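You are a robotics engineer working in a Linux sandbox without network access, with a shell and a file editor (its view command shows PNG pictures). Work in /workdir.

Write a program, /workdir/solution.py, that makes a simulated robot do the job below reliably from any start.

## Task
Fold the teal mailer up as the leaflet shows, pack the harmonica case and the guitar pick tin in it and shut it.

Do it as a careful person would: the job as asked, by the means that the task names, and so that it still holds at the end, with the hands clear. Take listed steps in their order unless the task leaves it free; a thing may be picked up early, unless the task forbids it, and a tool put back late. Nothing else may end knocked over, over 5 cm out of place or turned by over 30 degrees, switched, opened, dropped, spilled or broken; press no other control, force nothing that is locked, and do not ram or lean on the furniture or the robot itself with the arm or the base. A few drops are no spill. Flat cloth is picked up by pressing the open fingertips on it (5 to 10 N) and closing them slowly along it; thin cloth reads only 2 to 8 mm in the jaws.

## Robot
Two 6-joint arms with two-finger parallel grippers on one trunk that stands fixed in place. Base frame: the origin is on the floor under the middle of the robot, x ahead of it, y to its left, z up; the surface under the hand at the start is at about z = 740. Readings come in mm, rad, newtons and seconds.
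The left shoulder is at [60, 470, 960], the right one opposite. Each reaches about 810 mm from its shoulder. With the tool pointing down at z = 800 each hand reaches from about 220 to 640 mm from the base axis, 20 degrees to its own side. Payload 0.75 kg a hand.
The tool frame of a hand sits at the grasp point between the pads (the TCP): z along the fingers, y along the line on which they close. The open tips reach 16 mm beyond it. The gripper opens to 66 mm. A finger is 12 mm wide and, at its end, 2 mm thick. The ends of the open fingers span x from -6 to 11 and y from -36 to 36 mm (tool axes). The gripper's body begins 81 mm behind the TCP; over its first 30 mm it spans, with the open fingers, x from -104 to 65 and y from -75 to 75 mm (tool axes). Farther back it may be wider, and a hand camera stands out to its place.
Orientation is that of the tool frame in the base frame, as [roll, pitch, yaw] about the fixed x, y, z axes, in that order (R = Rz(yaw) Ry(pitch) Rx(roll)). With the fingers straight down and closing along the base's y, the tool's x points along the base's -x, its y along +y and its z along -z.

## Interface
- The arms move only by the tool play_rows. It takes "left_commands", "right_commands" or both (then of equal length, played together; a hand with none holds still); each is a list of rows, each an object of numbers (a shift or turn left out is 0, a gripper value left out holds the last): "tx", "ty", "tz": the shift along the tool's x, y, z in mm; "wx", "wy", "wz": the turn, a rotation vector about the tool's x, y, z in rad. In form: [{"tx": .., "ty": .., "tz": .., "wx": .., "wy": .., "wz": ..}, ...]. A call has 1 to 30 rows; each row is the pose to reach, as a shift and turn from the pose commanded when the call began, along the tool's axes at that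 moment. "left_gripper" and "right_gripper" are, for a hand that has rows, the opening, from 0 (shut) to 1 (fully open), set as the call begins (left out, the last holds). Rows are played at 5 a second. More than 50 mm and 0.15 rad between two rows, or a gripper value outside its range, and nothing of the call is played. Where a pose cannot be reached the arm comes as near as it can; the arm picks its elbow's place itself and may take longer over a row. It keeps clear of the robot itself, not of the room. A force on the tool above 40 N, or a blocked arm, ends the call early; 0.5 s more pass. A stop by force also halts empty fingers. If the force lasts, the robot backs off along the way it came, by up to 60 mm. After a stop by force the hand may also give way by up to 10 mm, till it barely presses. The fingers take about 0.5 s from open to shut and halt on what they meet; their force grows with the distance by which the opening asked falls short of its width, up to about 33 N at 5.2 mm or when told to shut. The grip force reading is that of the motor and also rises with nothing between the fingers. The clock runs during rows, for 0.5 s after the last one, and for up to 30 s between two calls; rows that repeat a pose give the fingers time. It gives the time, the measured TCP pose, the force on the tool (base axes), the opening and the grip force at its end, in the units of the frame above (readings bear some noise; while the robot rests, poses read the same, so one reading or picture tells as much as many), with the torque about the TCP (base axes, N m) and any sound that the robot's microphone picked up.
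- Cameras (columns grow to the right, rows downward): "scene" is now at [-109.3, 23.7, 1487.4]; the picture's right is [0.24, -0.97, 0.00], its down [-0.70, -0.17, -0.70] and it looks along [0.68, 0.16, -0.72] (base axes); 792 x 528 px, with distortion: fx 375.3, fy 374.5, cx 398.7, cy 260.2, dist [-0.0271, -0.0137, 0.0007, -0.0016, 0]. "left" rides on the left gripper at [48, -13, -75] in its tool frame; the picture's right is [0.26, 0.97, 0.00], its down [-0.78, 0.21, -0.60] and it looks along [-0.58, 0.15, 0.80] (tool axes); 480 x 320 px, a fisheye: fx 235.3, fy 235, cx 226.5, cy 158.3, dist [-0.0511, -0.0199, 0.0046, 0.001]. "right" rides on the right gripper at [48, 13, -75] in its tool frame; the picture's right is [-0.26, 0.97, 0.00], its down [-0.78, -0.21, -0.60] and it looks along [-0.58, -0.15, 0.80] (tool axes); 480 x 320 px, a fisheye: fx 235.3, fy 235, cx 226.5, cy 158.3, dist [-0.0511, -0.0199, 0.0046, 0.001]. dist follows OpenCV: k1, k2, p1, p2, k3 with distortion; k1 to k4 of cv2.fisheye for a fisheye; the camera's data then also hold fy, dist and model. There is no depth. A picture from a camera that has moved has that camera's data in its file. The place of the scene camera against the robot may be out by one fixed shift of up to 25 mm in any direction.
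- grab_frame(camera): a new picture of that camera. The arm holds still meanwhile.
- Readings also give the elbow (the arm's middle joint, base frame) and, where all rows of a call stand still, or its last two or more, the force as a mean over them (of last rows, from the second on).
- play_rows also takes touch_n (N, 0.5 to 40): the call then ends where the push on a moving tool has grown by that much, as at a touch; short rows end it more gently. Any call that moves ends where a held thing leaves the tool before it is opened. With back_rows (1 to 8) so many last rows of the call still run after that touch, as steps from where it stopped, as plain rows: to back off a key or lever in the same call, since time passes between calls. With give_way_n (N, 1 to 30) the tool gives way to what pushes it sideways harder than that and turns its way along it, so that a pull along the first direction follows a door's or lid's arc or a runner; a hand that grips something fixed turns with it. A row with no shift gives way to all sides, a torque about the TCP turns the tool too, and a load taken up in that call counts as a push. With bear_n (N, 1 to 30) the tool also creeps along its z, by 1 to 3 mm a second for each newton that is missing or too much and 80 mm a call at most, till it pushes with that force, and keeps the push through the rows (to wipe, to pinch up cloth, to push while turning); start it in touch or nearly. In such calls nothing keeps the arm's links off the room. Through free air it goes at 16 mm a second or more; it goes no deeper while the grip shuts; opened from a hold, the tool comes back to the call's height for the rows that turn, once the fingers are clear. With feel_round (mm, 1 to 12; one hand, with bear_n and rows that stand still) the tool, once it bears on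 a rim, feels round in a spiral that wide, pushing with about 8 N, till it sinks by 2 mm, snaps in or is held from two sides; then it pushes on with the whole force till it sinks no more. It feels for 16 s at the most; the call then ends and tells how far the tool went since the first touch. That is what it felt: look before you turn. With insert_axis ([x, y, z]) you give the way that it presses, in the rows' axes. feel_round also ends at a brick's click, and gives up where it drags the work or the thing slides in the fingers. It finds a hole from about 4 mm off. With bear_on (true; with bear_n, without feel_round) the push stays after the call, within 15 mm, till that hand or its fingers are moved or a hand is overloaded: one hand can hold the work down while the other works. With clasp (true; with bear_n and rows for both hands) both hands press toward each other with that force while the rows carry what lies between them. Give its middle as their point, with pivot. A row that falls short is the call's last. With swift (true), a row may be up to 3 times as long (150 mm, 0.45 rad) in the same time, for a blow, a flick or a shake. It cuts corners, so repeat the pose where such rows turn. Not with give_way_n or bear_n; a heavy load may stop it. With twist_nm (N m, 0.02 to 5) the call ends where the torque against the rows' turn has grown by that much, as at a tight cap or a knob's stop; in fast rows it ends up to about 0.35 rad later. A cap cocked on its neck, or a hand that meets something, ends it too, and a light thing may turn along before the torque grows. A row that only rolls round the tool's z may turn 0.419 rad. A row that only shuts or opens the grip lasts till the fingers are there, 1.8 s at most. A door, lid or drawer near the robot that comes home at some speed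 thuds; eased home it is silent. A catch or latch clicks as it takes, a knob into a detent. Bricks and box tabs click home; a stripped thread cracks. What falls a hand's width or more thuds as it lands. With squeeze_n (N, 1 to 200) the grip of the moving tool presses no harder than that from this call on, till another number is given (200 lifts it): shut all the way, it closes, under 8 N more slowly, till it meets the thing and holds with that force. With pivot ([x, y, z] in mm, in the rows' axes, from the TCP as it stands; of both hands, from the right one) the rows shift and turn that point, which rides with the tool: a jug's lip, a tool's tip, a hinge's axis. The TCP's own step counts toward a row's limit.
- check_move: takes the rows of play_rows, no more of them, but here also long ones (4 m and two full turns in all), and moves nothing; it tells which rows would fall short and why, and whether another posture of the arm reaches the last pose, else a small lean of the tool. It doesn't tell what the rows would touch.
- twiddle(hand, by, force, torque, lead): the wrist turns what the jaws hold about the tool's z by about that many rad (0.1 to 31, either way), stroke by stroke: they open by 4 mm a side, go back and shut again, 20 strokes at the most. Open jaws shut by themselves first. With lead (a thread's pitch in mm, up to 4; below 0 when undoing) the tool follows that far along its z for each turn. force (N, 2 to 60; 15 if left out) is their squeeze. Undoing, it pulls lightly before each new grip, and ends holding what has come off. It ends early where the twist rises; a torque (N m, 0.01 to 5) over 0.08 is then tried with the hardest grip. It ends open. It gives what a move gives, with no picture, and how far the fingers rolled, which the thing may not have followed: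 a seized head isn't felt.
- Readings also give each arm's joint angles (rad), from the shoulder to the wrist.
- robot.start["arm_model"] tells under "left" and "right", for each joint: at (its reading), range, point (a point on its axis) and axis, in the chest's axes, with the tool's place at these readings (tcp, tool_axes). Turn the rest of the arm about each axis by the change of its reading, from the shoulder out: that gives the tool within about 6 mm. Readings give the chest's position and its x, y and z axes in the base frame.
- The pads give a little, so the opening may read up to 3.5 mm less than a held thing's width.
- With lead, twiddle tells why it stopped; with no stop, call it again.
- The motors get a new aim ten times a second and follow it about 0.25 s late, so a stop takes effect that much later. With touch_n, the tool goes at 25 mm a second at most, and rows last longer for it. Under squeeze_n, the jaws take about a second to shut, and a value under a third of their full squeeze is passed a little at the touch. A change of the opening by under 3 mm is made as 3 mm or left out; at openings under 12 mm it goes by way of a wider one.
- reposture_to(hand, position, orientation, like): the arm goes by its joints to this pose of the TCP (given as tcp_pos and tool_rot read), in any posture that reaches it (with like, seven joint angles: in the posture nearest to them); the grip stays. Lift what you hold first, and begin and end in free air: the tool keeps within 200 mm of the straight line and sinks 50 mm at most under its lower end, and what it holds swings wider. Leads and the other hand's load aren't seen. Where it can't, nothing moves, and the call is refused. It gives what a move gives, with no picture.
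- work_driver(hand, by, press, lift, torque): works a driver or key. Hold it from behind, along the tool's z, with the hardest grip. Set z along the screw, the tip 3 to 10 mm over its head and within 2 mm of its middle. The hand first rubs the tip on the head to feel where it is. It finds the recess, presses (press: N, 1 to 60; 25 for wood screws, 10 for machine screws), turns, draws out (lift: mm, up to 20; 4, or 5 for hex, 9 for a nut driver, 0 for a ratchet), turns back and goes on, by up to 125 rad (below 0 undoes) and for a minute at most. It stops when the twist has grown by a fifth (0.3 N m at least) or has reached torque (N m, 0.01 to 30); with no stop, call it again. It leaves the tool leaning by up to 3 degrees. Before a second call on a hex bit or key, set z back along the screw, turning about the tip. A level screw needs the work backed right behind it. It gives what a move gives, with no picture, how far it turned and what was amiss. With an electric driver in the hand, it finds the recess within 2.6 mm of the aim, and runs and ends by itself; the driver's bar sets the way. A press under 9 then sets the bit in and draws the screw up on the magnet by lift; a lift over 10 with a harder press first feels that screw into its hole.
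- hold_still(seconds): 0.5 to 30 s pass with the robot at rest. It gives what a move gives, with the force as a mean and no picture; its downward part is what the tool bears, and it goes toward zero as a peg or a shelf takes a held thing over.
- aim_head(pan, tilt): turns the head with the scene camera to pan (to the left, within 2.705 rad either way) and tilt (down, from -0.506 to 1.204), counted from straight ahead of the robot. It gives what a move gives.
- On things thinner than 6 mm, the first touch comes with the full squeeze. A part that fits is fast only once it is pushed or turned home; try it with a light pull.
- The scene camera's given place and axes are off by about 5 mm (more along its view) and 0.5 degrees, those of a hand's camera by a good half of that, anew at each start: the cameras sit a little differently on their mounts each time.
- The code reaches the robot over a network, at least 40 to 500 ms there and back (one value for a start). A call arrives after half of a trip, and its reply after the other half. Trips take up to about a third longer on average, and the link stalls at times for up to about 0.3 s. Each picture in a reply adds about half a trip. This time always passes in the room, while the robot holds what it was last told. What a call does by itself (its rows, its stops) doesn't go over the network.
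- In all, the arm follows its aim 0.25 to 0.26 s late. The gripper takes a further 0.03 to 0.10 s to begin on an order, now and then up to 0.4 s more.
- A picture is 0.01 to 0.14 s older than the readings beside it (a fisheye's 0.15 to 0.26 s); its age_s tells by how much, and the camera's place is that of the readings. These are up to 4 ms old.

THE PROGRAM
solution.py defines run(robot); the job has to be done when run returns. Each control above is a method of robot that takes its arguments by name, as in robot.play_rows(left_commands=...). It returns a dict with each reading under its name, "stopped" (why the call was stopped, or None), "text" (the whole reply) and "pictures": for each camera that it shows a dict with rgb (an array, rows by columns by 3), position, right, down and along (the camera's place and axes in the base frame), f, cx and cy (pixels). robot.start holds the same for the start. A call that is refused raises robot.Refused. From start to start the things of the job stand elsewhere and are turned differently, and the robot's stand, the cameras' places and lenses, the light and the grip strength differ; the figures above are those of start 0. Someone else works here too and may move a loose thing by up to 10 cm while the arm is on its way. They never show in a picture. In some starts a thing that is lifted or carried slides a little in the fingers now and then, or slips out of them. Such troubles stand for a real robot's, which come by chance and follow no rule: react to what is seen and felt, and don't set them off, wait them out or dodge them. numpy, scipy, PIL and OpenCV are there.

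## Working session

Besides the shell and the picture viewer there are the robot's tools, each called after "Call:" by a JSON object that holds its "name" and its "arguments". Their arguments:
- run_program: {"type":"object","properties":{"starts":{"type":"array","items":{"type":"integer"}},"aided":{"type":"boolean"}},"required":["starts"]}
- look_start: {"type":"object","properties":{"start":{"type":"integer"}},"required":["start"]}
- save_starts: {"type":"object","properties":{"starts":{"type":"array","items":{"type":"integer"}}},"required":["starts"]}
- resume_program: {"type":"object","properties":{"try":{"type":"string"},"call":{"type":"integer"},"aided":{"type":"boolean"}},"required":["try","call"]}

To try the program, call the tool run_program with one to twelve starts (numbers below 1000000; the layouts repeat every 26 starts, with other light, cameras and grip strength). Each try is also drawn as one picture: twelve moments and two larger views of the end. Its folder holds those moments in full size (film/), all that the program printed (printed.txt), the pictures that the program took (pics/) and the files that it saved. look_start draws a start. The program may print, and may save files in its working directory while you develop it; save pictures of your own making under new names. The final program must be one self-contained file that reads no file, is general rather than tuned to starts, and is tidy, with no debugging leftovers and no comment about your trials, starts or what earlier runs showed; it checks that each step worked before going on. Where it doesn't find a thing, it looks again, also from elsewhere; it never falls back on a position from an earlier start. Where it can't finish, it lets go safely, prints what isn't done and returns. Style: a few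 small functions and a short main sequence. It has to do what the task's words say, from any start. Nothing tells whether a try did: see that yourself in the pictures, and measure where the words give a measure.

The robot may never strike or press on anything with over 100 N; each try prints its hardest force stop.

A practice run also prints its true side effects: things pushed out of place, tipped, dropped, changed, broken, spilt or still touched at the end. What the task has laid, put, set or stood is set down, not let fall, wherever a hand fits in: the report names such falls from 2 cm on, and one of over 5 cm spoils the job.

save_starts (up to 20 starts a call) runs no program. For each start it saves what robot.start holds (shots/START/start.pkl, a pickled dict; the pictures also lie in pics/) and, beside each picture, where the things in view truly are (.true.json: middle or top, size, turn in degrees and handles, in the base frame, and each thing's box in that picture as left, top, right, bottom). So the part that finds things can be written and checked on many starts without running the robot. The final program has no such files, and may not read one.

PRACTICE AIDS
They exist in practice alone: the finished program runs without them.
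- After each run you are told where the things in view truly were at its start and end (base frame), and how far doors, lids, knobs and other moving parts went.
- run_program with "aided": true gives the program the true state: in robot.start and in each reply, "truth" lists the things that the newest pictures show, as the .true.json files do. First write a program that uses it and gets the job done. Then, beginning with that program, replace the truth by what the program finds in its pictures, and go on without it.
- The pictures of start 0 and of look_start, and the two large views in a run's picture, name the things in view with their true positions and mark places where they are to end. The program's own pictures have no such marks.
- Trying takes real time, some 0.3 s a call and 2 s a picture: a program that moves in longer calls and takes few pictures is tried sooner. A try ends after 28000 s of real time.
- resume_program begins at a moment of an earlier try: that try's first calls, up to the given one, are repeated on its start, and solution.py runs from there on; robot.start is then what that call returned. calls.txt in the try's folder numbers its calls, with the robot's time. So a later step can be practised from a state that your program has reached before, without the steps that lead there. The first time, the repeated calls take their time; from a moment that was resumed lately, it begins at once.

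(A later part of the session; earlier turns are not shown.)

View /workdir/v/b.png

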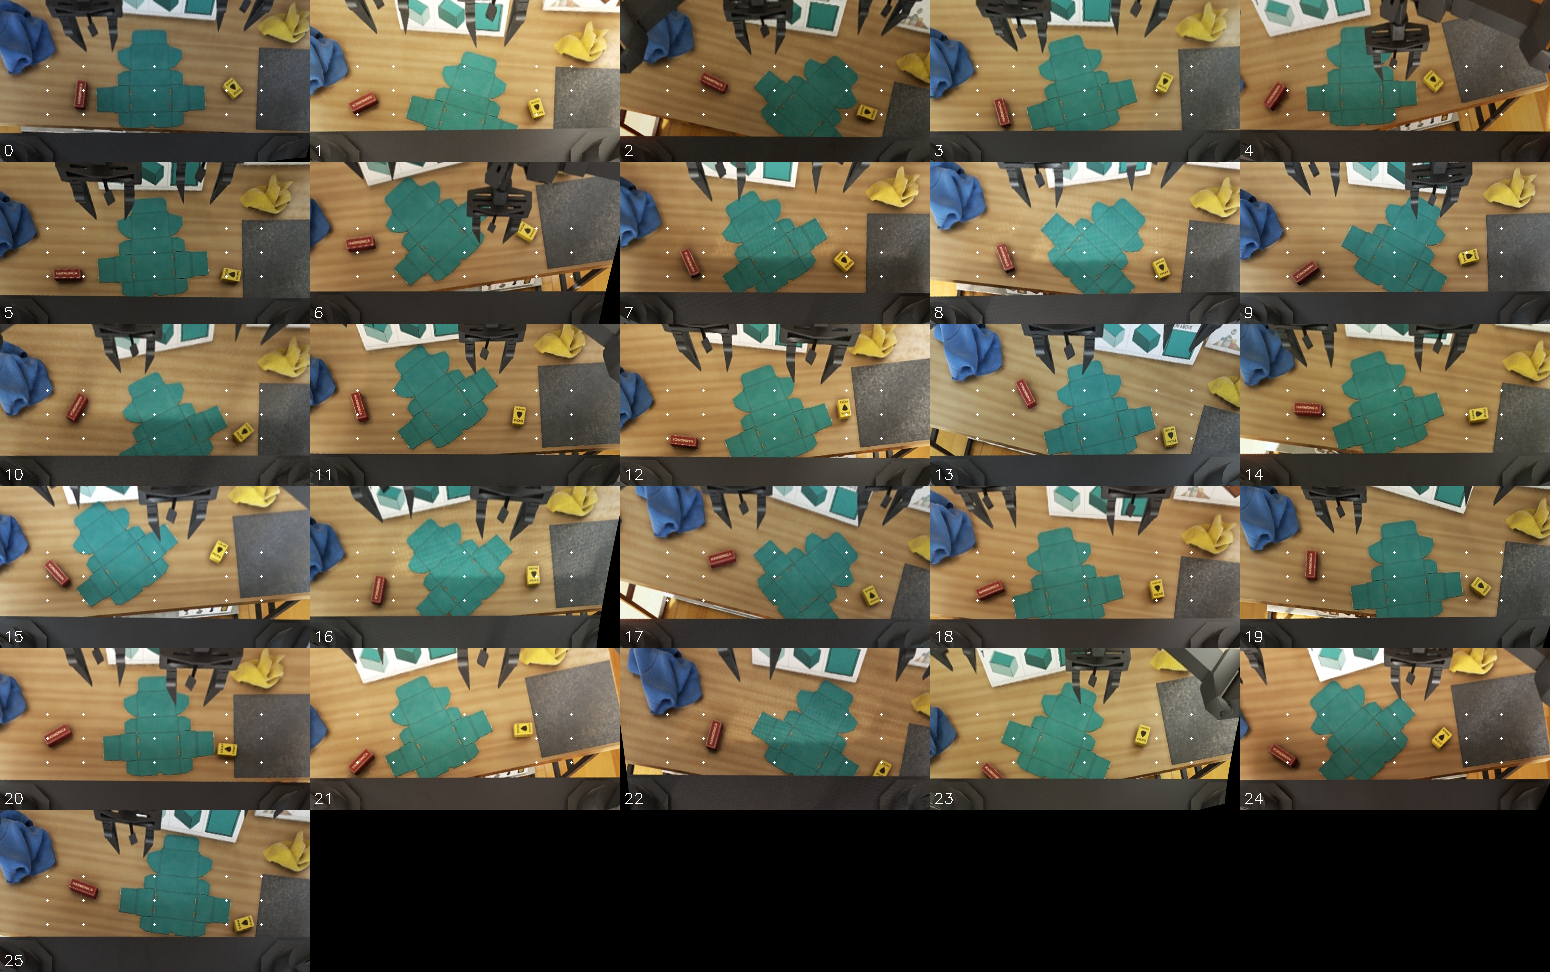

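```bash
cd /workdir && ls && wc -l src/* exp/*
```

```text
__pycache__
an1.py
an2.py
an3.py
an4.py
an5.py
an6.py
an7.py
an8.py
an9.py
d1.py
design.py
dr
dry.py
exp
flat.py
geo.py
last
mk
pics
rect.py
runs
shots
solution.py
src
start0
track.pkl
v
   48 src/arm0.py
   86 src/arm1.py
  119 src/arm2.py
  100 src/kin.py
   19 src/model.py
   24 exp/e1.py
   14 exp/e10.py
   25 exp/e11.py
   24 exp/e12.py
   26 exp/e13.py
   20 exp/e14.py
   18 exp/e15.py
   21 exp/e16.py
   18 exp/e2.py
   25 exp/e3.py
   10 exp/e4.py
   24 exp/e5.py
   20 exp/e6.py
   27 exp/e7.py
   20 exp/e8.py
   31 exp/e9.py
   43 exp/lib.py
   59 exp/lib2.py
   10 exp/run.py
  110 exp/steps.py
  941 total
```

```bash
cd /workdir && cat src/kin.py src/model.py src/arm2.py
```

```text
import numpy as np
import cv2
from scipy.spatial.transform import Rotation as Rot

SIDE = {"left": 1, "right": -1}
UPPER, UPPER_BEND, FORE, HAND = 305.94, 0.1974, 300.0, 199.7
Q_LOW = np.array([-3.05, -1.81, 0.04, -3.05, -1.83, -3.05])
Q_HIGH = np.array([3.05, 1.22, 3.10, 3.05, 2.19, 3.05])
TOOL_ON_WRIST = np.array([[0.0, 0, 1], [0, 1, 0], [-1, 0, 0]])


def rx(a):
    c, s = np.cos(a), np.sin(a)
    return np.array([[1, 0, 0], [0, c, -s], [0, s, c]])


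def ry(a):
    c, s = np.cos(a), np.sin(a)
    return np.array([[c, 0, s], [0, 1, 0], [-s, 0, c]])


def rz(a):
    c, s = np.cos(a), np.sin(a)
    return np.array([[c, -s, 0], [s, c, 0], [0, 0, 1]])


def pose(R=None, p=(0, 0, 0)):
    T = np.eye(4)
    if R is not None:
        T[:3, :3] = R
    T[:3, 3] = p
    return T


def inv(T):
    return pose(T[:3, :3].T, -T[:3, :3].T @ T[:3, 3])


def apply(T, P):
    return np.asarray(P, float) @ T[:3, :3].T + T[:3, 3]


def unit(v):
    v = np.asarray(v, float)
    return v / np.linalg.norm(v)


def rotvec(R):
    return Rot.from_matrix(R).as_rotvec()


def turn(w):
    return cv2.Rodrigues(np.asarray(w, float))[0]


def blend(A, B, t):
    return pose(A[:3, :3] @ turn(t * rotvec(A[:3, :3].T @ B[:3, :3])), A[:3, 3] + t * (B[:3, 3] - A[:3, 3]))


def forward(s, q, links=False):
    shoulder = np.array([60.0, 470.0 * s, 960.0])
    R = rz(-s * q[0])
    elbow = shoulder + R @ [UPPER * np.sin(q[1] + UPPER_BEND), 0, UPPER * np.cos(q[1] + UPPER_BEND)]
    R = R @ ry(q[1] + q[2] - np.pi / 2)
    wrist = elbow + FORE * R[:, 0]
    R = R @ rx(-s * q[3]) @ ry(q[4]) @ rx(-s * q[5])
    T = pose(R @ TOOL_ON_WRIST, wrist + HAND * R[:, 0])
    return (T, shoulder, elbow, wrist) if links else T


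def inverse(s, T, near=None):
    d = T[:3, 3] - HAND * T[:3, 2] - [60.0, 470.0 * s, 960.0]
    reach = np.linalg.norm(d)
    if not 120 < reach < UPPER + FORE - 1:
        return None
    azimuth = np.arctan2(d[1], d[0])
    lean = np.arctan2(np.hypot(d[0], d[1]), d[2]) - np.arccos((UPPER**2 + reach**2 - FORE**2) / (2 * UPPER * reach))
    bend = np.pi - np.arccos((UPPER**2 + FORE**2 - reach**2) / (2 * UPPER * FORE))
    M = (rz(azimuth) @ ry(lean + bend - np.pi / 2)).T @ T[:3, :3] @ TOOL_ON_WRIST.T
    best = None
    for flip in (1, -1):
        pitch = flip * np.arccos(np.clip(M[0, 0], -1, 1))
        roll = np.arctan2(flip * M[1, 0], -flip * M[2, 0])
        spin = np.arctan2(flip * M[0, 1], flip * M[0, 2])
        q = np.array([-s * azimuth, lean - UPPER_BEND, bend + UPPER_BEND, -s * roll, pitch, -s * spin])
        if near is None:
            return q
        if best is None or np.abs(q - near).sum() < np.abs(best - near).sum():
            best = q
    return best


def jacobian(s, q, point=(0, 0, 0)):
    T, shoulder, elbow, wrist = forward(s, q, True)
    side = rz(-s * q[0])[:, 1]
    fore = unit(wrist - elbow)
    axes = np.array([[0, 0, -s], side, side, -s * fore, turn(-s * q[3] * fore) @ side, -s * T[:3, 2]])
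    levers = apply(T, point) - np.array([shoulder, shoulder, elbow, wrist, wrist, wrist])
    return np.vstack([np.cross(axes, levers).T, axes.T])


# The blank in its own frame: u toward the lid, v to the left, z up from the table (mm).
# Each panel: the panel it hangs on, its direction from the crease, the crease's distance.
MID = 1.5
CREASES = {"front": ("base", (-1, 0), 54), "back": ("base", (1, 0), 54),
           "lid": ("back", (1, 0), 119), "flap": ("lid", (1, 0), 223.4)}
for _hand, _s in SIDE.items():
    for _name, _parent, _at in (("outer", "base", 88.3), ("top", _hand + " outer", 153.3), ("inner", _hand + " top", 160),
                                ("front ear", "front", 85), ("back ear", "back", 85), ("wing", "lid", 77)):
        CREASES[f"{_hand} {_name}"] = (_parent, (0, _s), _at)


def folded(panel, angles):
    if panel == "base":
        return np.eye(4)
    parent, (du, dv), at = CREASES[panel]
    R = turn(np.radians(angles.get(panel, 0)) * np.array([dv, -du, 0]))
    pivot = np.array([du * at, dv * at, MID])
    return folded(parent, angles) @ pose(R, pivot - R @ pivot)

import pickle, json
np.set_printoptions(suppress=True,linewidth=200,precision=1)
LOG=[]
STIFF=np.array([55,290,230,60,110,20.])
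TIP=np.array([3.,0,16])
def droop(s,q):
    T,sh,el,wr=forward(s,q,True)
    load=-jacobian(s,q,[-20,0,-100])[2]
    side=rz(-s*q[0])[:,0]
    load[1]+=.3*(el-sh)@side+.8*(wr-sh)@side;load[2]+=.8*(wr-el)@side
    sag=load*[0,.0195,.012,.04,.04,0]
    return sag*1e-3,np.array([3.2,3.5+.012*load[1],6.5,4.4,4.2,4.4])*1e-3
class Bot:
    def __init__(self, robot, off, fresh=True):
        self.robot=robot; self.read=robot.start; self.off=off; self.truth=robot.start.get('truth');self.cmd={}
        for h in SIDE:
            p=np.round(self.read[h+'_tcp_pos'],1)+[0,0,6];o=list(self.read[h+'_tool_rot'])
            self.read=robot.reposture_to(hand=h,position=list(map(float,p)),orientation=o,like=list(self.read[h+'_joint angles']))
            self.cmd[h]=pose(Rot.from_euler('xyz',o).as_matrix(),p)
        self.want={h:self.true(h) for h in SIDE}; self.at={h:self.q(h)+off[h] for h in SIDE};self.F={h:np.zeros(3) for h in SIDE}
        self.way={h:np.zeros(6) for h in SIDE};self.trim={h:np.zeros((2,6)) for h in SIDE};self.moved={h:np.zeros(6) for h in SIDE}
    def measured(self,h):
        return pose(Rot.from_euler('xyz',self.read[h+'_tool_rot']).as_matrix(),self.read[h+'_tcp_pos'])
    def q(self,h):
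        q=np.delete(np.array(self.read[h+'_joint angles'],float),2);f=inverse(SIDE[h],self.measured(h),q)
        return q if f is None or np.abs(f-q).max()>.02 else f
    def true(self,h): return forward(SIDE[h],self.q(h)+self.off[h])
    def comp(self,h,path,F=None):
        s=SIDE[h];out=[];at=self.at[h];way=self.way[h];self.moved[h]=np.zeros(6)
        F0=self.F[h];F=F0 if F is None else np.array(F,float)
        for k,T in enumerate(path):
            q=inverse(s,T,at);f=(F0+(F-F0)*(k+1)/len(path)) if F.ndim==1 else F[min(k,len(F)-1)]
            assert q is not None and (q>Q_LOW).all() and (q<Q_HIGH).all(),(h,T[:3,3],q)
            m=np.abs(q-at)>np.array([1,1,1.5,3,2,4])*1e-3;d=np.sign(q-at)
            self.moved[h]=np.where(m,np.where(d==way,self.moved[h],0)+np.abs(q-at),self.moved[h])
            way=np.where(m,d,way);at=np.where(m,q,at);sag,band=droop(s,q)
            out.append(forward(s,q-self.off[h]+way*band-sag-self.trim[h][0]-self.trim[h][1]*way+jacobian(s,q,TIP)[:3].T@f/STIFF/1000))
        self.want[h]=path[-1];self.F[h]=f;self.at[h]=at;self.way[h]=way
        return out
    def play(self,paths,grip={},F={},free=False,**kw):
        n=max(len(p) for p in paths.values())
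        paths={h:self.comp(h,list(p)+[p[-1]]*(n-len(p)),F.get(h)) for h,p in paths.items()}
        for i in range(0,n,30):
            a=dict(kw)
            for h,p in paths.items():
                rows=[]
                for T in p[i:i+30]:
                    D=inv(self.cmd[h])@T
                    rows.append(dict(zip(('tx','ty','tz','wx','wy','wz'),map(float,np.r_[D[:3,3],rotvec(D[:3,:3])]))))
                a[h+'_commands']=rows
                if h in grip: a[h+'_gripper']=float(grip[h])
            r=self.robot.play_rows(**a); self.read=r; self.truth=r.get('truth')
            for h,p in paths.items(): self.cmd[h]=p[i:i+30][-1]
            LOG.append(dict(cmd={h:self.cmd[h].copy() for h in SIDE},want=dict(self.want),moved=list(paths),read={k:v for k,v in r.items() if k not in('pictures','truth')}))
            ex=[l for l in r['text'].split('\n') if not l.startswith(('left_','right_','chest','head','time_s','stop','left joints','right joints'))]
            if r['stopped']: raise RuntimeError(r['stopped'])
            if r['stopped'] or ex: print('  !!',r['time_s'],r['stopped'],ex)
        if free:
            for h in paths:
                q=self.q(h)+self.off[h];e=np.clip(q-self.at[h],-.005,.005)*(self.moved[h]>0)
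                self.trim[h]+=.2*np.array([e,e*self.way[h]]);self.at[h]=q
        return r
    def settle(self,h,pt=TIP,tol=(1.5,1.5,.8),n=4):
        for i in range(n):
            e=apply(self.true(h),pt)-apply(self.want[h],pt)
            if (np.abs(e)<tol).all(): break
            self.play({h:[self.want[h]]*2},free=True)
        return i
    def lag(self,h): return apply(self.want[h],TIP)-apply(self.true(h),TIP)
    def insist(self,h,tol=3,limit=8,n=3):
        for i in range(n):
            if np.linalg.norm(self.lag(h))<tol: break
            J=jacobian(SIDE[h],self.q(h),TIP)[:3];F=self.F[h]+.8*np.linalg.solve(J/STIFF@J.T/1000,self.lag(h))
            self.go(h,self.want[h],F=F*min(1,limit/np.linalg.norm(F)),hold=1)
    def line(self,h,goals,step=25,rstep=0.1):
        out=[];A=self.want[h]
        for B in goals:
            n=int(np.ceil(max(np.linalg.norm(B[:3,3]-A[:3,3])/step,np.linalg.norm(rotvec(A[:3,:3].T@B[:3,:3]))/rstep,1e-3)))
            out+=[blend(A,B,(i+1)/n) for i in range(n)];A=B
        return out
    def jline(self,h,B):
        s=SIDE[h];a=inverse(s,self.want[h],self.q(h));b=inverse(s,B,a)
        assert b is not None,B
        for n in range(1,200):
            P=[forward(s,a+(b-a)*i/n) for i in range(n+1)]
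            if all(np.linalg.norm(x[:3,3]-y[:3,3])<28 and np.linalg.norm(rotvec(x[:3,:3].T@y[:3,:3]))<0.1 for x,y in zip(P,P[1:])): return P[1:]
    def go(self,h,*goals,grip=None,step=25,F=None,hold=0,**kw):
        return self.play({h:self.line(h,goals,step)+[goals[-1]]*hold},{} if grip is None else {h:grip},{h:F},**kw)
    def jgo(self,h,goal,grip=None,near=(0,0,0,0,.6,0)):
        q=inverse(SIDE[h],goal,np.array(near));assert q is not None,goal
        self.way[h]=np.sign(q-self.at[h]);self.at[h]=q;T=self.comp(h,[goal],np.zeros(3))[0]
        self.read=self.robot.reposture_to(hand=h,position=T[:3,3].tolist(),orientation=Rot.from_matrix(T[:3,:3]).as_euler('xyz').tolist(),like=np.insert(q,2,0).tolist())
        self.cmd[h]=T;self.at[h]=self.q(h)+self.off[h]
        if self.read['stopped'] or np.abs(self.at[h]-q).max()>.1: print('  !! reposture',self.read['stopped'],self.at[h]-q)
        if grip is not None and abs(self.read[h+'_width']-66*grip)>2: self.grip(h,66*grip)
    def grip(self,h,w,squeeze=200):
        self.read=self.robot.play_rows(**{h+'_commands':[{'tz':0.}],h+'_gripper':w/66},squeeze_n=squeeze)
    def pic(self,c):
        r=self.robot.grab_frame(camera=c);self.truth=r.get('truth')
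        LOG.append(dict(pic=c,data=r['pictures'][c],truth=self.truth,true={h:self.true(h) for h in SIDE},read={k:v for k,v in self.read.items() if k not in('pictures','truth')}))
        return r['pictures'][c]
    def box(self):
        m=[t for t in self.truth if t['name']=='teal mailer']
        if m: self.B=pose(rz(np.radians(m[0]['yaw']+90)),m[0]['centre'][:2]+[740]);self.m=m[0]
        return self.B
    def show(self,tag,h=None,pt=TIP,only=None):
        B=self.box();m=self.m
        a={''.join(w[0] for w in t['name'].split()[2:]):t['now'] for t in self.truth if 'now' in t}
        s=''
        if h: s='tip %s err %s F %s w %.1f'%(apply(inv(B)@self.true(h),pt),B[:3,:3].T@(apply(self.true(h),pt)-apply(self.want[h],pt)),B[:3,:3].T@np.array(self.read[h+'_contact_force']),self.read[h+'_width'])
        print(tag,s,'| %d %d %d y%d t%d'%(*m['centre'],m['yaw']+90,m['tilt']),' '.join('%s %.0f'%(k,v) for k,v in sorted(a.items()) if abs(v)>0.7 and (only is None or k in only)))
def hand(z,y,p,pt=TIP):
    z=unit(z);y=unit(np.array(y,float)-z*np.dot(y,z));R=np.c_[np.cross(y,z),y,z];return pose(R,np.array(p,float)-R@pt)
def up(T,d): return pose(T[:3,:3],T[:3,3]+[0,0,d])
def dump(): pickle.dump(LOG,open('log.pkl','wb'));print('\n'*3000)
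OFF0={'left':np.array([1.6,-7.4,7.7,4.5,-10.1,8.7])*1e-3,'right':np.array([2.7,-6,9.3,-21.3,.4,13.5])*1e-3}
def sind(a): return np.sin(np.radians(a))
def cosd(a): return np.cos(np.radians(a))
```

```bash
cd /workdir && cat exp/lib2.py exp/steps.py exp/run.py
```

```text
Z=np.array([0,0,1.]);DOWN=np.diag([-1.,1,-1]);rad=np.radians;OTHER={'left':'right','right':'left'}
def tool(lu=0,lv=0,spin=0): return turn(rad([-lv,lu,0]))@rz(rad(spin))@DOWN
def at(b,h,p,R,y=0):
    M=np.diag([1,SIDE[h],1,1]);return b.B@M@pose(R,np.array(p,float)-R@(TIP+[0,y,0]))@M
def tip(b,h,y=0): return apply(inv(b.B)@b.true(h),TIP+[0,SIDE[h]*y,0])*[1,SIDE[h],1]
def vec(b,h,F): return b.B[:3,:3]@(np.array(F,float)*[1,SIDE[h],1])
def own(h,panel,a):
    M=np.diag([1,SIDE[h],1,1]);return M@folded(panel,a)@M
def relax(b,h):
    b.want[h]=b.true(h);b.at[h]=b.q(h)+b.off[h];return b.want[h]
def shift(T,d): return pose(T[:3,:3],T[:3,3]+d)
def ang(b,**k):
    b.robot.ang=dict(getattr(b.robot,'ang',{}),**{n.replace('_',' '):v for n,v in k.items()})
def hold(b,h,u,v,R,F=18,high=90):
    b.jgo(h,at(b,h,[u,v,high],R),grip=0);b.go(h,at(b,h,[u,v,12],R),free=True);b.go(h,at(b,h,[u,v,2],R),step=5)
    b.go(h,relax(b,h),F=[0,0,-F],hold=2)
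def home(b,h): b.jgo(h,at(b,h,[-20,220,140],tool(-5,15,-20)))
def release(b,h,d=90):
    b.go(h,b.want[h],F=[0,0,0],hold=1);b.go(h,b.want[h]@pose(None,[0,0,-d]),free=True)
def flick(b,h,panel,p,path,R,y,N=4.5,high=45):
    e=np.zeros(3);p=np.r_[p,0.]
    T=lambda out,z,a={}:at(b,h,apply(own(h,panel,a),p+[0,out,z])+e,R,y)
    b.jgo(h,T(4,high),grip=1);b.go(h,T(4,10),free=True);b.go(h,T(4,-.7),step=4)
    relax(b,h);e=(tip(b,h,y)-p)*[1,0,1];push=lambda a:vec(b,h,own(h,panel,a)[:3,:3]@[0,-N,0])
    b.go(h,T(0,0),F=push({})+[0,0,-1],hold=2);relax(b,h);e=tip(b,h,y)-p
    b.robot.ang=dict(getattr(b.robot,'ang',{}),**path[-1])
    b.play({h:[T(0,0,a) for a in path]},F={h:[push(a) for a in path]});show(b,'flick e %s'%e,h,y)
    b.go(h,T(15,.5,path[-1]),F=[0,0,0])
QUIET=('held','drive','pinch','flick',' probe','  back','  front',' 80',' shut','side up','raised')
def show(b,tag,h=None,y=0):
    if tag=='' or tag.startswith(QUIET): return
    B=b.B;b.show(tag,h,TIP+[0,SIDE[h or 'left']*y,0]);b.B=B
def look(b,tag='',c='scene'): b.pic(c);b.box();show(b,tag)
def angle(b,key): return ([t['now'] for t in b.truth if t['name']=='teal mailer '+key]+[-99])[0]
def flat(x,y,a): return pose(rz(a),[x,y,740])
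def xya(B): return np.array([B[0,3],B[1,3],np.arctan2(B[1,0],B[0,0])])
def drag(b,goal,where=(0,125),down=5,mu=.45):
    B=b.box();P={h:np.array([where[0],s*where[1],3.]) for h,s in SIDE.items()}
    O={h:np.diag([1,s,1,1])@pose(tool(-14,12,-25),-tool(-14,12,-25)@TIP)@np.diag([1,s,1,1]) for h,s in SIDE.items()}
    T=lambda h,B,dz=0:shift(O[h],apply(B,P[h])+[0,0,dz])
    for h in SIDE: b.jgo(h,T(h,B,40),0)
    b.play({h:b.line(h,[T(h,B,9)]) for h in SIDE},free=True);b.play({h:b.line(h,[T(h,B,-1)],4) for h in SIDE})
    for h in SIDE: P[h]=apply(inv(B),apply(relax(b,h),TIP))
    now=xya(B);goal=np.array(goal,float);aim=goal.copy()
    for it in range(4):
        n=int(max(np.linalg.norm(apply(flat(*aim),P[h])-apply(flat(*now),P[h])) for h in SIDE)/10)+1
        path=[flat(*(now+(aim-now)*k/n)) for k in range(n+1)]
        F={h:[np.r_[mu*(down+3)*unit(apply(c,P[h])-apply(a,P[h]))[:2],-down] for a,c in zip(path,path[1:])] for h in SIDE}
        b.play({h:[T(h,c) for c in path] for h in SIDE},F={h:[[0,0,-down]]+F[h] for h in SIDE})
        l,r=[apply(relax(b,h),TIP) for h in SIDE];d=P['left']-P['right'];a=np.arctan2((l-r)[1],(l-r)[0])-np.arctan2(d[1],d[0])
        now=np.r_[((l+r)/2-rz(a)@(P['left']+P['right'])/2)[:2],a]
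        if (np.abs(now-goal)<[4,4,.02]).all(): break
    b.robot.moved=flat(*now)
    b.play({h:[b.want[h]]*2 for h in SIDE},F={h:[0,0,0] for h in SIDE});b.play({h:b.line(h,[up(b.want[h],50)]) for h in SIDE},free=True)
class Proxy:
    def __init__(s,r):
        s.r=r;s.ang={}
        if type(r).__name__=="Mock": r.proxy=s
    def __getattr__(s,k): return getattr(s.r,k)
KAPPA=.042;LEN={'front':170,'back':170,'lid':154,'flap':144,'outer':111,'top':104,'inner':102,'ear':58,'wing':95}
lerp=np.interp
def stiff(panel): return KAPPA*LEN[panel.split()[-1]]
def moment(panel,a,rest): return stiff(panel)*max(0,a-max(rest,.52*a-2))
def A(b): return b.robot.ang
def MOCK(b): return type(b.robot.r).__name__=='Mock'
NAMES={'back':'back wall','front':'front wall','lid':'lid','flap':'tuck flap'}
for _h in SIDE: NAMES.update({_h+' outer':_h+' outer wall',_h+' top':_h+' wall top',_h+' inner':_h+' inner wall',_h+' wing':_h+' lid wing',_h+' front ear':_h+' front ear',_h+' back ear':_h+' back ear'})
def see(b,tag='',c='scene'):
    look(b,tag,c)
    if not MOCK(b): b.robot.ang=dict(A(b),**{k:angle(b,n) for k,n in NAMES.items() if angle(b,n)!=-99})
def lever(panel,p):
    _,d,x=CREASES[panel];return abs(p[0]*d[0]+p[1]*abs(d[1])-x)
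def sweep(b,h,panel,angles,point,orient,y=0,rest=None,tag=None,**kw):
    rest=A(b).get(panel,0) if rest is None else rest;P=[];F=[]
    for a in angles:
        M=own(h,panel,dict(A(b),**{panel:a}));p=point(a);P.append(at(b,h,apply(M,p),orient(a,M[:3,:3]),y));F.append(vec(b,h,M[:3,2]*moment(panel,a,rest)/lever(panel,p)))
    ang(b,**{panel:angles[-1]});b.play({h:P},F={h:F},**kw)
    if tag: show(b,tag,h,y)
def steps(a,c,d=5): return np.linspace(a,c,int(np.ceil(abs(c-a)/d))+1)[1:]
def fold(b,h,panel,start,peak,point,orient,y=0,dwell=4,d=5,back=14,via=()):
    rest=A(b).get(panel,0)
    for a in (*via,peak): sweep(b,h,panel,steps(start,a,d),point,orient,y,rest,'  %s %d'%(panel,a));start=a
    b.robot.hold_still(seconds=dwell);rest=max(rest,.575*peak)
    sweep(b,h,panel,steps(peak,rest-back,d),point,orient,y,rest);ang(b,**{panel:rest})
def back_off(b,h,d,**kw): b.go(h,b.want[h]@pose(None,[0,0,-d]),free=True,F=[0,0,0],**kw)
def get_under(b,h,panel,u,v,path,N):
    for attempt in range(4):
        flick(b,h,panel,(u,v),path,tool(0,8),33,N=N,high=25 if attempt else 45)
        W=lambda v,z,lean:at(b,h,[u,v,z],tool(0,lean),33);ang(b,**{k:.45*a for k,a in path[-1].items()})
        b.go(h,W(v+8,22,35),W(v+6,8,48),free=True);b.go(h,W(v+6,2,48),step=4);b.go(h,W(v-20,2.5,52),step=6);t=tip(b,h,33);show(b,' probe',h,33)
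        if t[1]<v-8 and t[2]<4.2 or MOCK(b): return
        b.go(h,W(v+6,3,48),W(v+8,25,40));b.box()
    raise RuntimeError('no way under '+panel)
def raise_wall(b,h,wall,peak=92):
    d=1 if wall=='back' else -1;ear='%s %s ear'%(h,wall)
    get_under(b,h,ear,88*d,134,[{ear:a} for a in (1,3,7,14,22,30,36)],6)
    point=lambda a:[d*lerp(a,[4,30],[100,108]),lerp(a,[4,20],[90,74]),0]
    orient=lambda a,R:R@rz(rad(-d*lerp(a,[10,45],[0,20 if d>0 else 38])))@tool(0,lerp(a,[4,40],[58,86]))
    ang(b,**{ear:28,wall:4});M=own(h,wall,A(b));b.go(h,at(b,h,apply(M,point(4)),orient(4,M[:3,:3]),33),step=7,F=vec(b,h,[0,-1.5,1]));ang(b,**{ear:8,wall:0})
    fold(b,h,wall,4,peak,point,orient,33,dwell=3,via=(40,),back=20);back_off(b,h,75)
def back_wall(b):
    h='left';hold(b,'right',-25,20,tool(-31,22,25));see(b,'held');raise_wall(b,h,'back');see(b,'raised');a0=A(b)['back']
    def P(bk,l,v=66):
        M=own(h,'lid',{'back':bk,'lid':l});return at(b,h,apply(M,[174,v,1.5]),M[:3,:3]@rz(rad(-14))@tool(0,90,0))
    b.go(h,P(a0,0,150),free=True);b.go(h,P(a0,0),free=True,step=15);b.go(h,*[P(a0,0)]*5,grip=0,squeeze_n=30);show(b,'pinch',h)
    def drive(ws,lid,rest):
        F=[vec(b,h,own(h,'back',{'back':a})[:3,2]*(moment('back',a,rest[0])+moment('lid',-lid(a),rest[1]))/65) for a in ws]
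        ang(b,back=ws[-1],lid=lid(ws[-1]));b.play({h:[P(a,lid(a)) for a in ws]},F={h:F});see(b,'drive %d'%ws[-1]);show(b,'',h)
    for top in (90,115,140,165): drive(steps(a0,top),lambda a:min(0,78-a),(A(b)['back']*0+40,0));a0=top
    b.robot.hold_still(seconds=5)
    drive(steps(165,93),lambda a:lerp(a,[93,165],[-48,-87]),(93,48));b.go(h,*[b.want[h]]*4,grip=1,F=[0,0,0]);back_off(b,h,90);see(b,'back done')
    release(b,'right')
def mix(a,xs,*rows): return [lerp(a,xs,c) for c in zip(*rows)]
def front_wall(b):
    h='left';hold(b,'right',0,25,tool(-8,14,10));see(b,'held');raise_wall(b,h,'front');home(b,h);see(b,'raised');release(b,'right',60)
    hold(b,'right',33,45,tool(-18,2,1),high=70);see(b,'held');a0=A(b)['front']
    point=lambda a:[-110,41,-lerp(a,[45,80],[6,0])];orient=lambda a,R:tool(*mix(a,[40,140],(-18,11,-17),(-43,25,-29)))
    T=at(b,h,apply(own(h,'front',{'front':a0-12}),point(a0)),orient(a0,0))
    b.jgo(h,T@pose(None,[0,0,-60]),grip=0);b.go(h,T,free=True)
    fold(b,h,'front',a0-12,156,point,orient,dwell=5,via=(90,120,145),back=10);back_off(b,h,70);home(b,h);see(b,'front done');release(b,'right')
def crimp(b,h,name,u,pitch,rise=5,roll=0,ff=.8,let_go=True):
    parent,_,vh=CREASES[name];d=np.sign(u);M=own(h,parent,A(b));R=lambda roll:M[:3,:3]@ry(rad(roll))@rz(rad(-d*pitch))@tool(0,90,90-90*d);a0=A(b).get(name,0)
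    G=lambda v,z,w=50,up=rise,roll=roll:at(b,h,apply(M,[u+d*up,vh+v,1.5+z]),R(roll),-d*w/2);low=48*sind(a0)-20
    force=lambda a:vec(b,h,M[:3,:3]@[0,-sind(a),cosd(a)])*ff*moment(name,a,a0)/40
    b.jgo(h,G(85,low,0,25),0);b.go(h,G(26,low,0,4),free=True)
    ang(b,**{name:10});b.go(h,G(28,low/2-10,0,2),G(33,-20,0,0),step=10,F=force(0)*.7);b.grip(h,50);As=steps(8,80,9);ang(b,**{name:80})
    b.play({h:[G(38*cosd(a),38*sind(a),50,rise*a/80) for a in As]},F={h:[force(a) for a in As]});b.insist(h);show(b,' 80+',h,-d*25)
    b.go(h,G(-10,39),F=force(100),step=7);b.grip(h,36);ang(b,**{name:135});b.go(h,G(-20,34,36),G(-30,34,36),F=force(135)*[.3,.6,0],step=7);show(b,' 135',h,-d*18)
    ang(b,**{name:172});b.go(h,G(-30,4.5,6,roll=0),grip=0,step=9,F=[0,0,0],hold=18);print('width',b.read[h+'_width']);assert MOCK(b) or 4<b.read[h+'_width']<13
    if not let_go: return
    ang(b,**{name:100});b.grip(h,22);b.go(h,G(70,12,20,25),step=20,free=True);home(b,h);see(b,name)
def ears(b,h):
    hold(b,OTHER[h],-3,15,tool(-10,10,6));see(b,'held')
    for wall,d in(('back',1),('front',-1)): crimp(b,h,'%s %s ear'%(h,wall),75*d,27,roll=12*(d>0))
    release(b,OTHER[h]);home(b,OTHER[h])
def raise_side(b,h):
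    o,t,i=[h+' '+n for n in('outer','top','inner')];hold(b,OTHER[h],-3,15,tool(-10,10,6));see(b,'held')
    get_under(b,h,i,0,224,[{t:a/2,i:a/2} for a in (1,3,7,14,22,30,38,46,54,62,68)],5)
    S=lambda a:{o:a,t:12+.1*a,i:12};As=steps(2,90,4);P=[];F=[]
    for a in As:
        M=own(h,i,S(a));P.append(at(b,h,apply(M,[0,lerp(a,[2,30],[195,168]),0]),tool(0,lerp(a,[0,15,90],[52,60,70])),33));F.append(vec(b,h,M[:3,2]*moment(o,a,0)/80))
    ang(b,**S(90));b.play({h:P},F={h:F});see(b,'side up');show(b,'',h,33);b.robot.hold_still(seconds=3)
    ang(b,**{o:50,t:12,i:12});b.play({h:P[::-1][:15]},F={h:[0,0,0]});back_off(b,h,70);home(b,h);release(b,OTHER[h]);home(b,OTHER[h]);see(b,'side raised')
def both(b,f,grip=None,F=(0,0,0),step=12,hold=0,**kw):
    b.play({h:b.line(h,f(h),step)+f(h)[-1:]*hold for h in SIDE},{} if grip is None else {h:grip/66 for h in SIDE},{h:vec(b,h,F) for h in SIDE},**kw)
def sides(b):
    def G(h,v,z,lean,w): return at(b,h,[-8,v,z],tool(-8,lean),w/2)
    def state(o,f): ang(b,**{h+' '+n:a for h in SIDE for n,a in(('outer',o),('top',f/2),('inner',f/2))})
    def rep(t):
        see(b,t);print('   ',*['%s %s w %.1f'%(tip(b,h,b.read[h+'_width']/2),np.array(b.read[h+'_contact_force']),b.read[h+'_width']) for h in SIDE])
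    for h in SIDE: b.jgo(h,G(h,225,60,65,55),55/66)
    both(b,lambda h:[G(h,200,42,65,55)],free=True);state(80,45)
    both(b,lambda h:[G(h,140,42,65,55),G(h,98,48,60,55)],F=(0,-3,0));rep('upright');state(85,100)
    both(b,lambda h:[G(h,95,48,15,55)],F=(0,-2,-4));rep('over');state(85,125)
    both(b,lambda h:[G(h,95,38,15,55)],F=(0,-2,-4),step=6);state(85,145)
    both(b,lambda h:[G(h,95,38,12,32)],32,F=(0,-2,-4),step=6,hold=1);rep('half');state(87,160)
    both(b,lambda h:[G(h,93,20,8,32)],F=(0,-2,-3),step=6);rep('down');state(90,180)
    both(b,lambda h:[G(h,89,20,4,10)],0,F=(0,-1,-1),step=6,hold=5);rep('shut')
    both(b,lambda h:[b.want[h]],30,hold=3);rep('open');both(b,lambda h:[up(b.want[h],80)],step=25,free=True)
    for h in SIDE: home(b,h)
    see(b,'sides done')
ITEM={'left':('harmonica case',40,22),'right':('guitar pick tin',46,18)}
def pick(b,h):
    name,w,high=ITEM[h];b.pic('scene');t=[t for t in b.truth if t['name']==name][0];yaw=(t['yaw']+(90 if t['size'][0]<t['size'][1] else 0)+90+40*SIDE[h])%180-90-40*SIDE[h]
    R=rz(rad(yaw))@DOWN;T=pose(R,np.r_[t['centre'][:2],744]-R@TIP)
    b.jgo(h,up(T,90),1);b.go(h,up(T,30),free=True);b.go(h,T,step=10,free=True);b.grip(h,0,15);print(name,b.read[h+'_width']);b.go(h,up(T,110),free=True)
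def park(b,h,x,y):
    pick(b,h);R=rz(rad(-20*SIDE[h]))@DOWN;T=pose(R,np.array([x,y,745])-R@TIP)
    b.jgo(h,up(T,90));b.go(h,up(T,15),free=True);b.go(h,T,step=5);b.grip(h,66);b.go(h,up(T,110),free=True);home(b,h)
def square(b):
    x,y,a=xya(b.B)
    if abs(x-402)>9 or abs(y)>25 or abs(a)>.07: drag(b,(402,0,0));home(b,'left');home(b,'right');see(b,'dragged')
def run(robot):
  try:
    b=Bot(Proxy(robot),OFF0);b.box();home(b,'left');home(b,'right');see(b,'start')
    park(b,'left',330,420);park(b,'right',330,-420)
    back_wall(b);home(b,'left');home(b,'right');square(b);front_wall(b);home(b,'right');square(b)
    ears(b,'left');ears(b,'right');raise_side(b,'left');raise_side(b,'right');sides(b)
  finally: dump()
```

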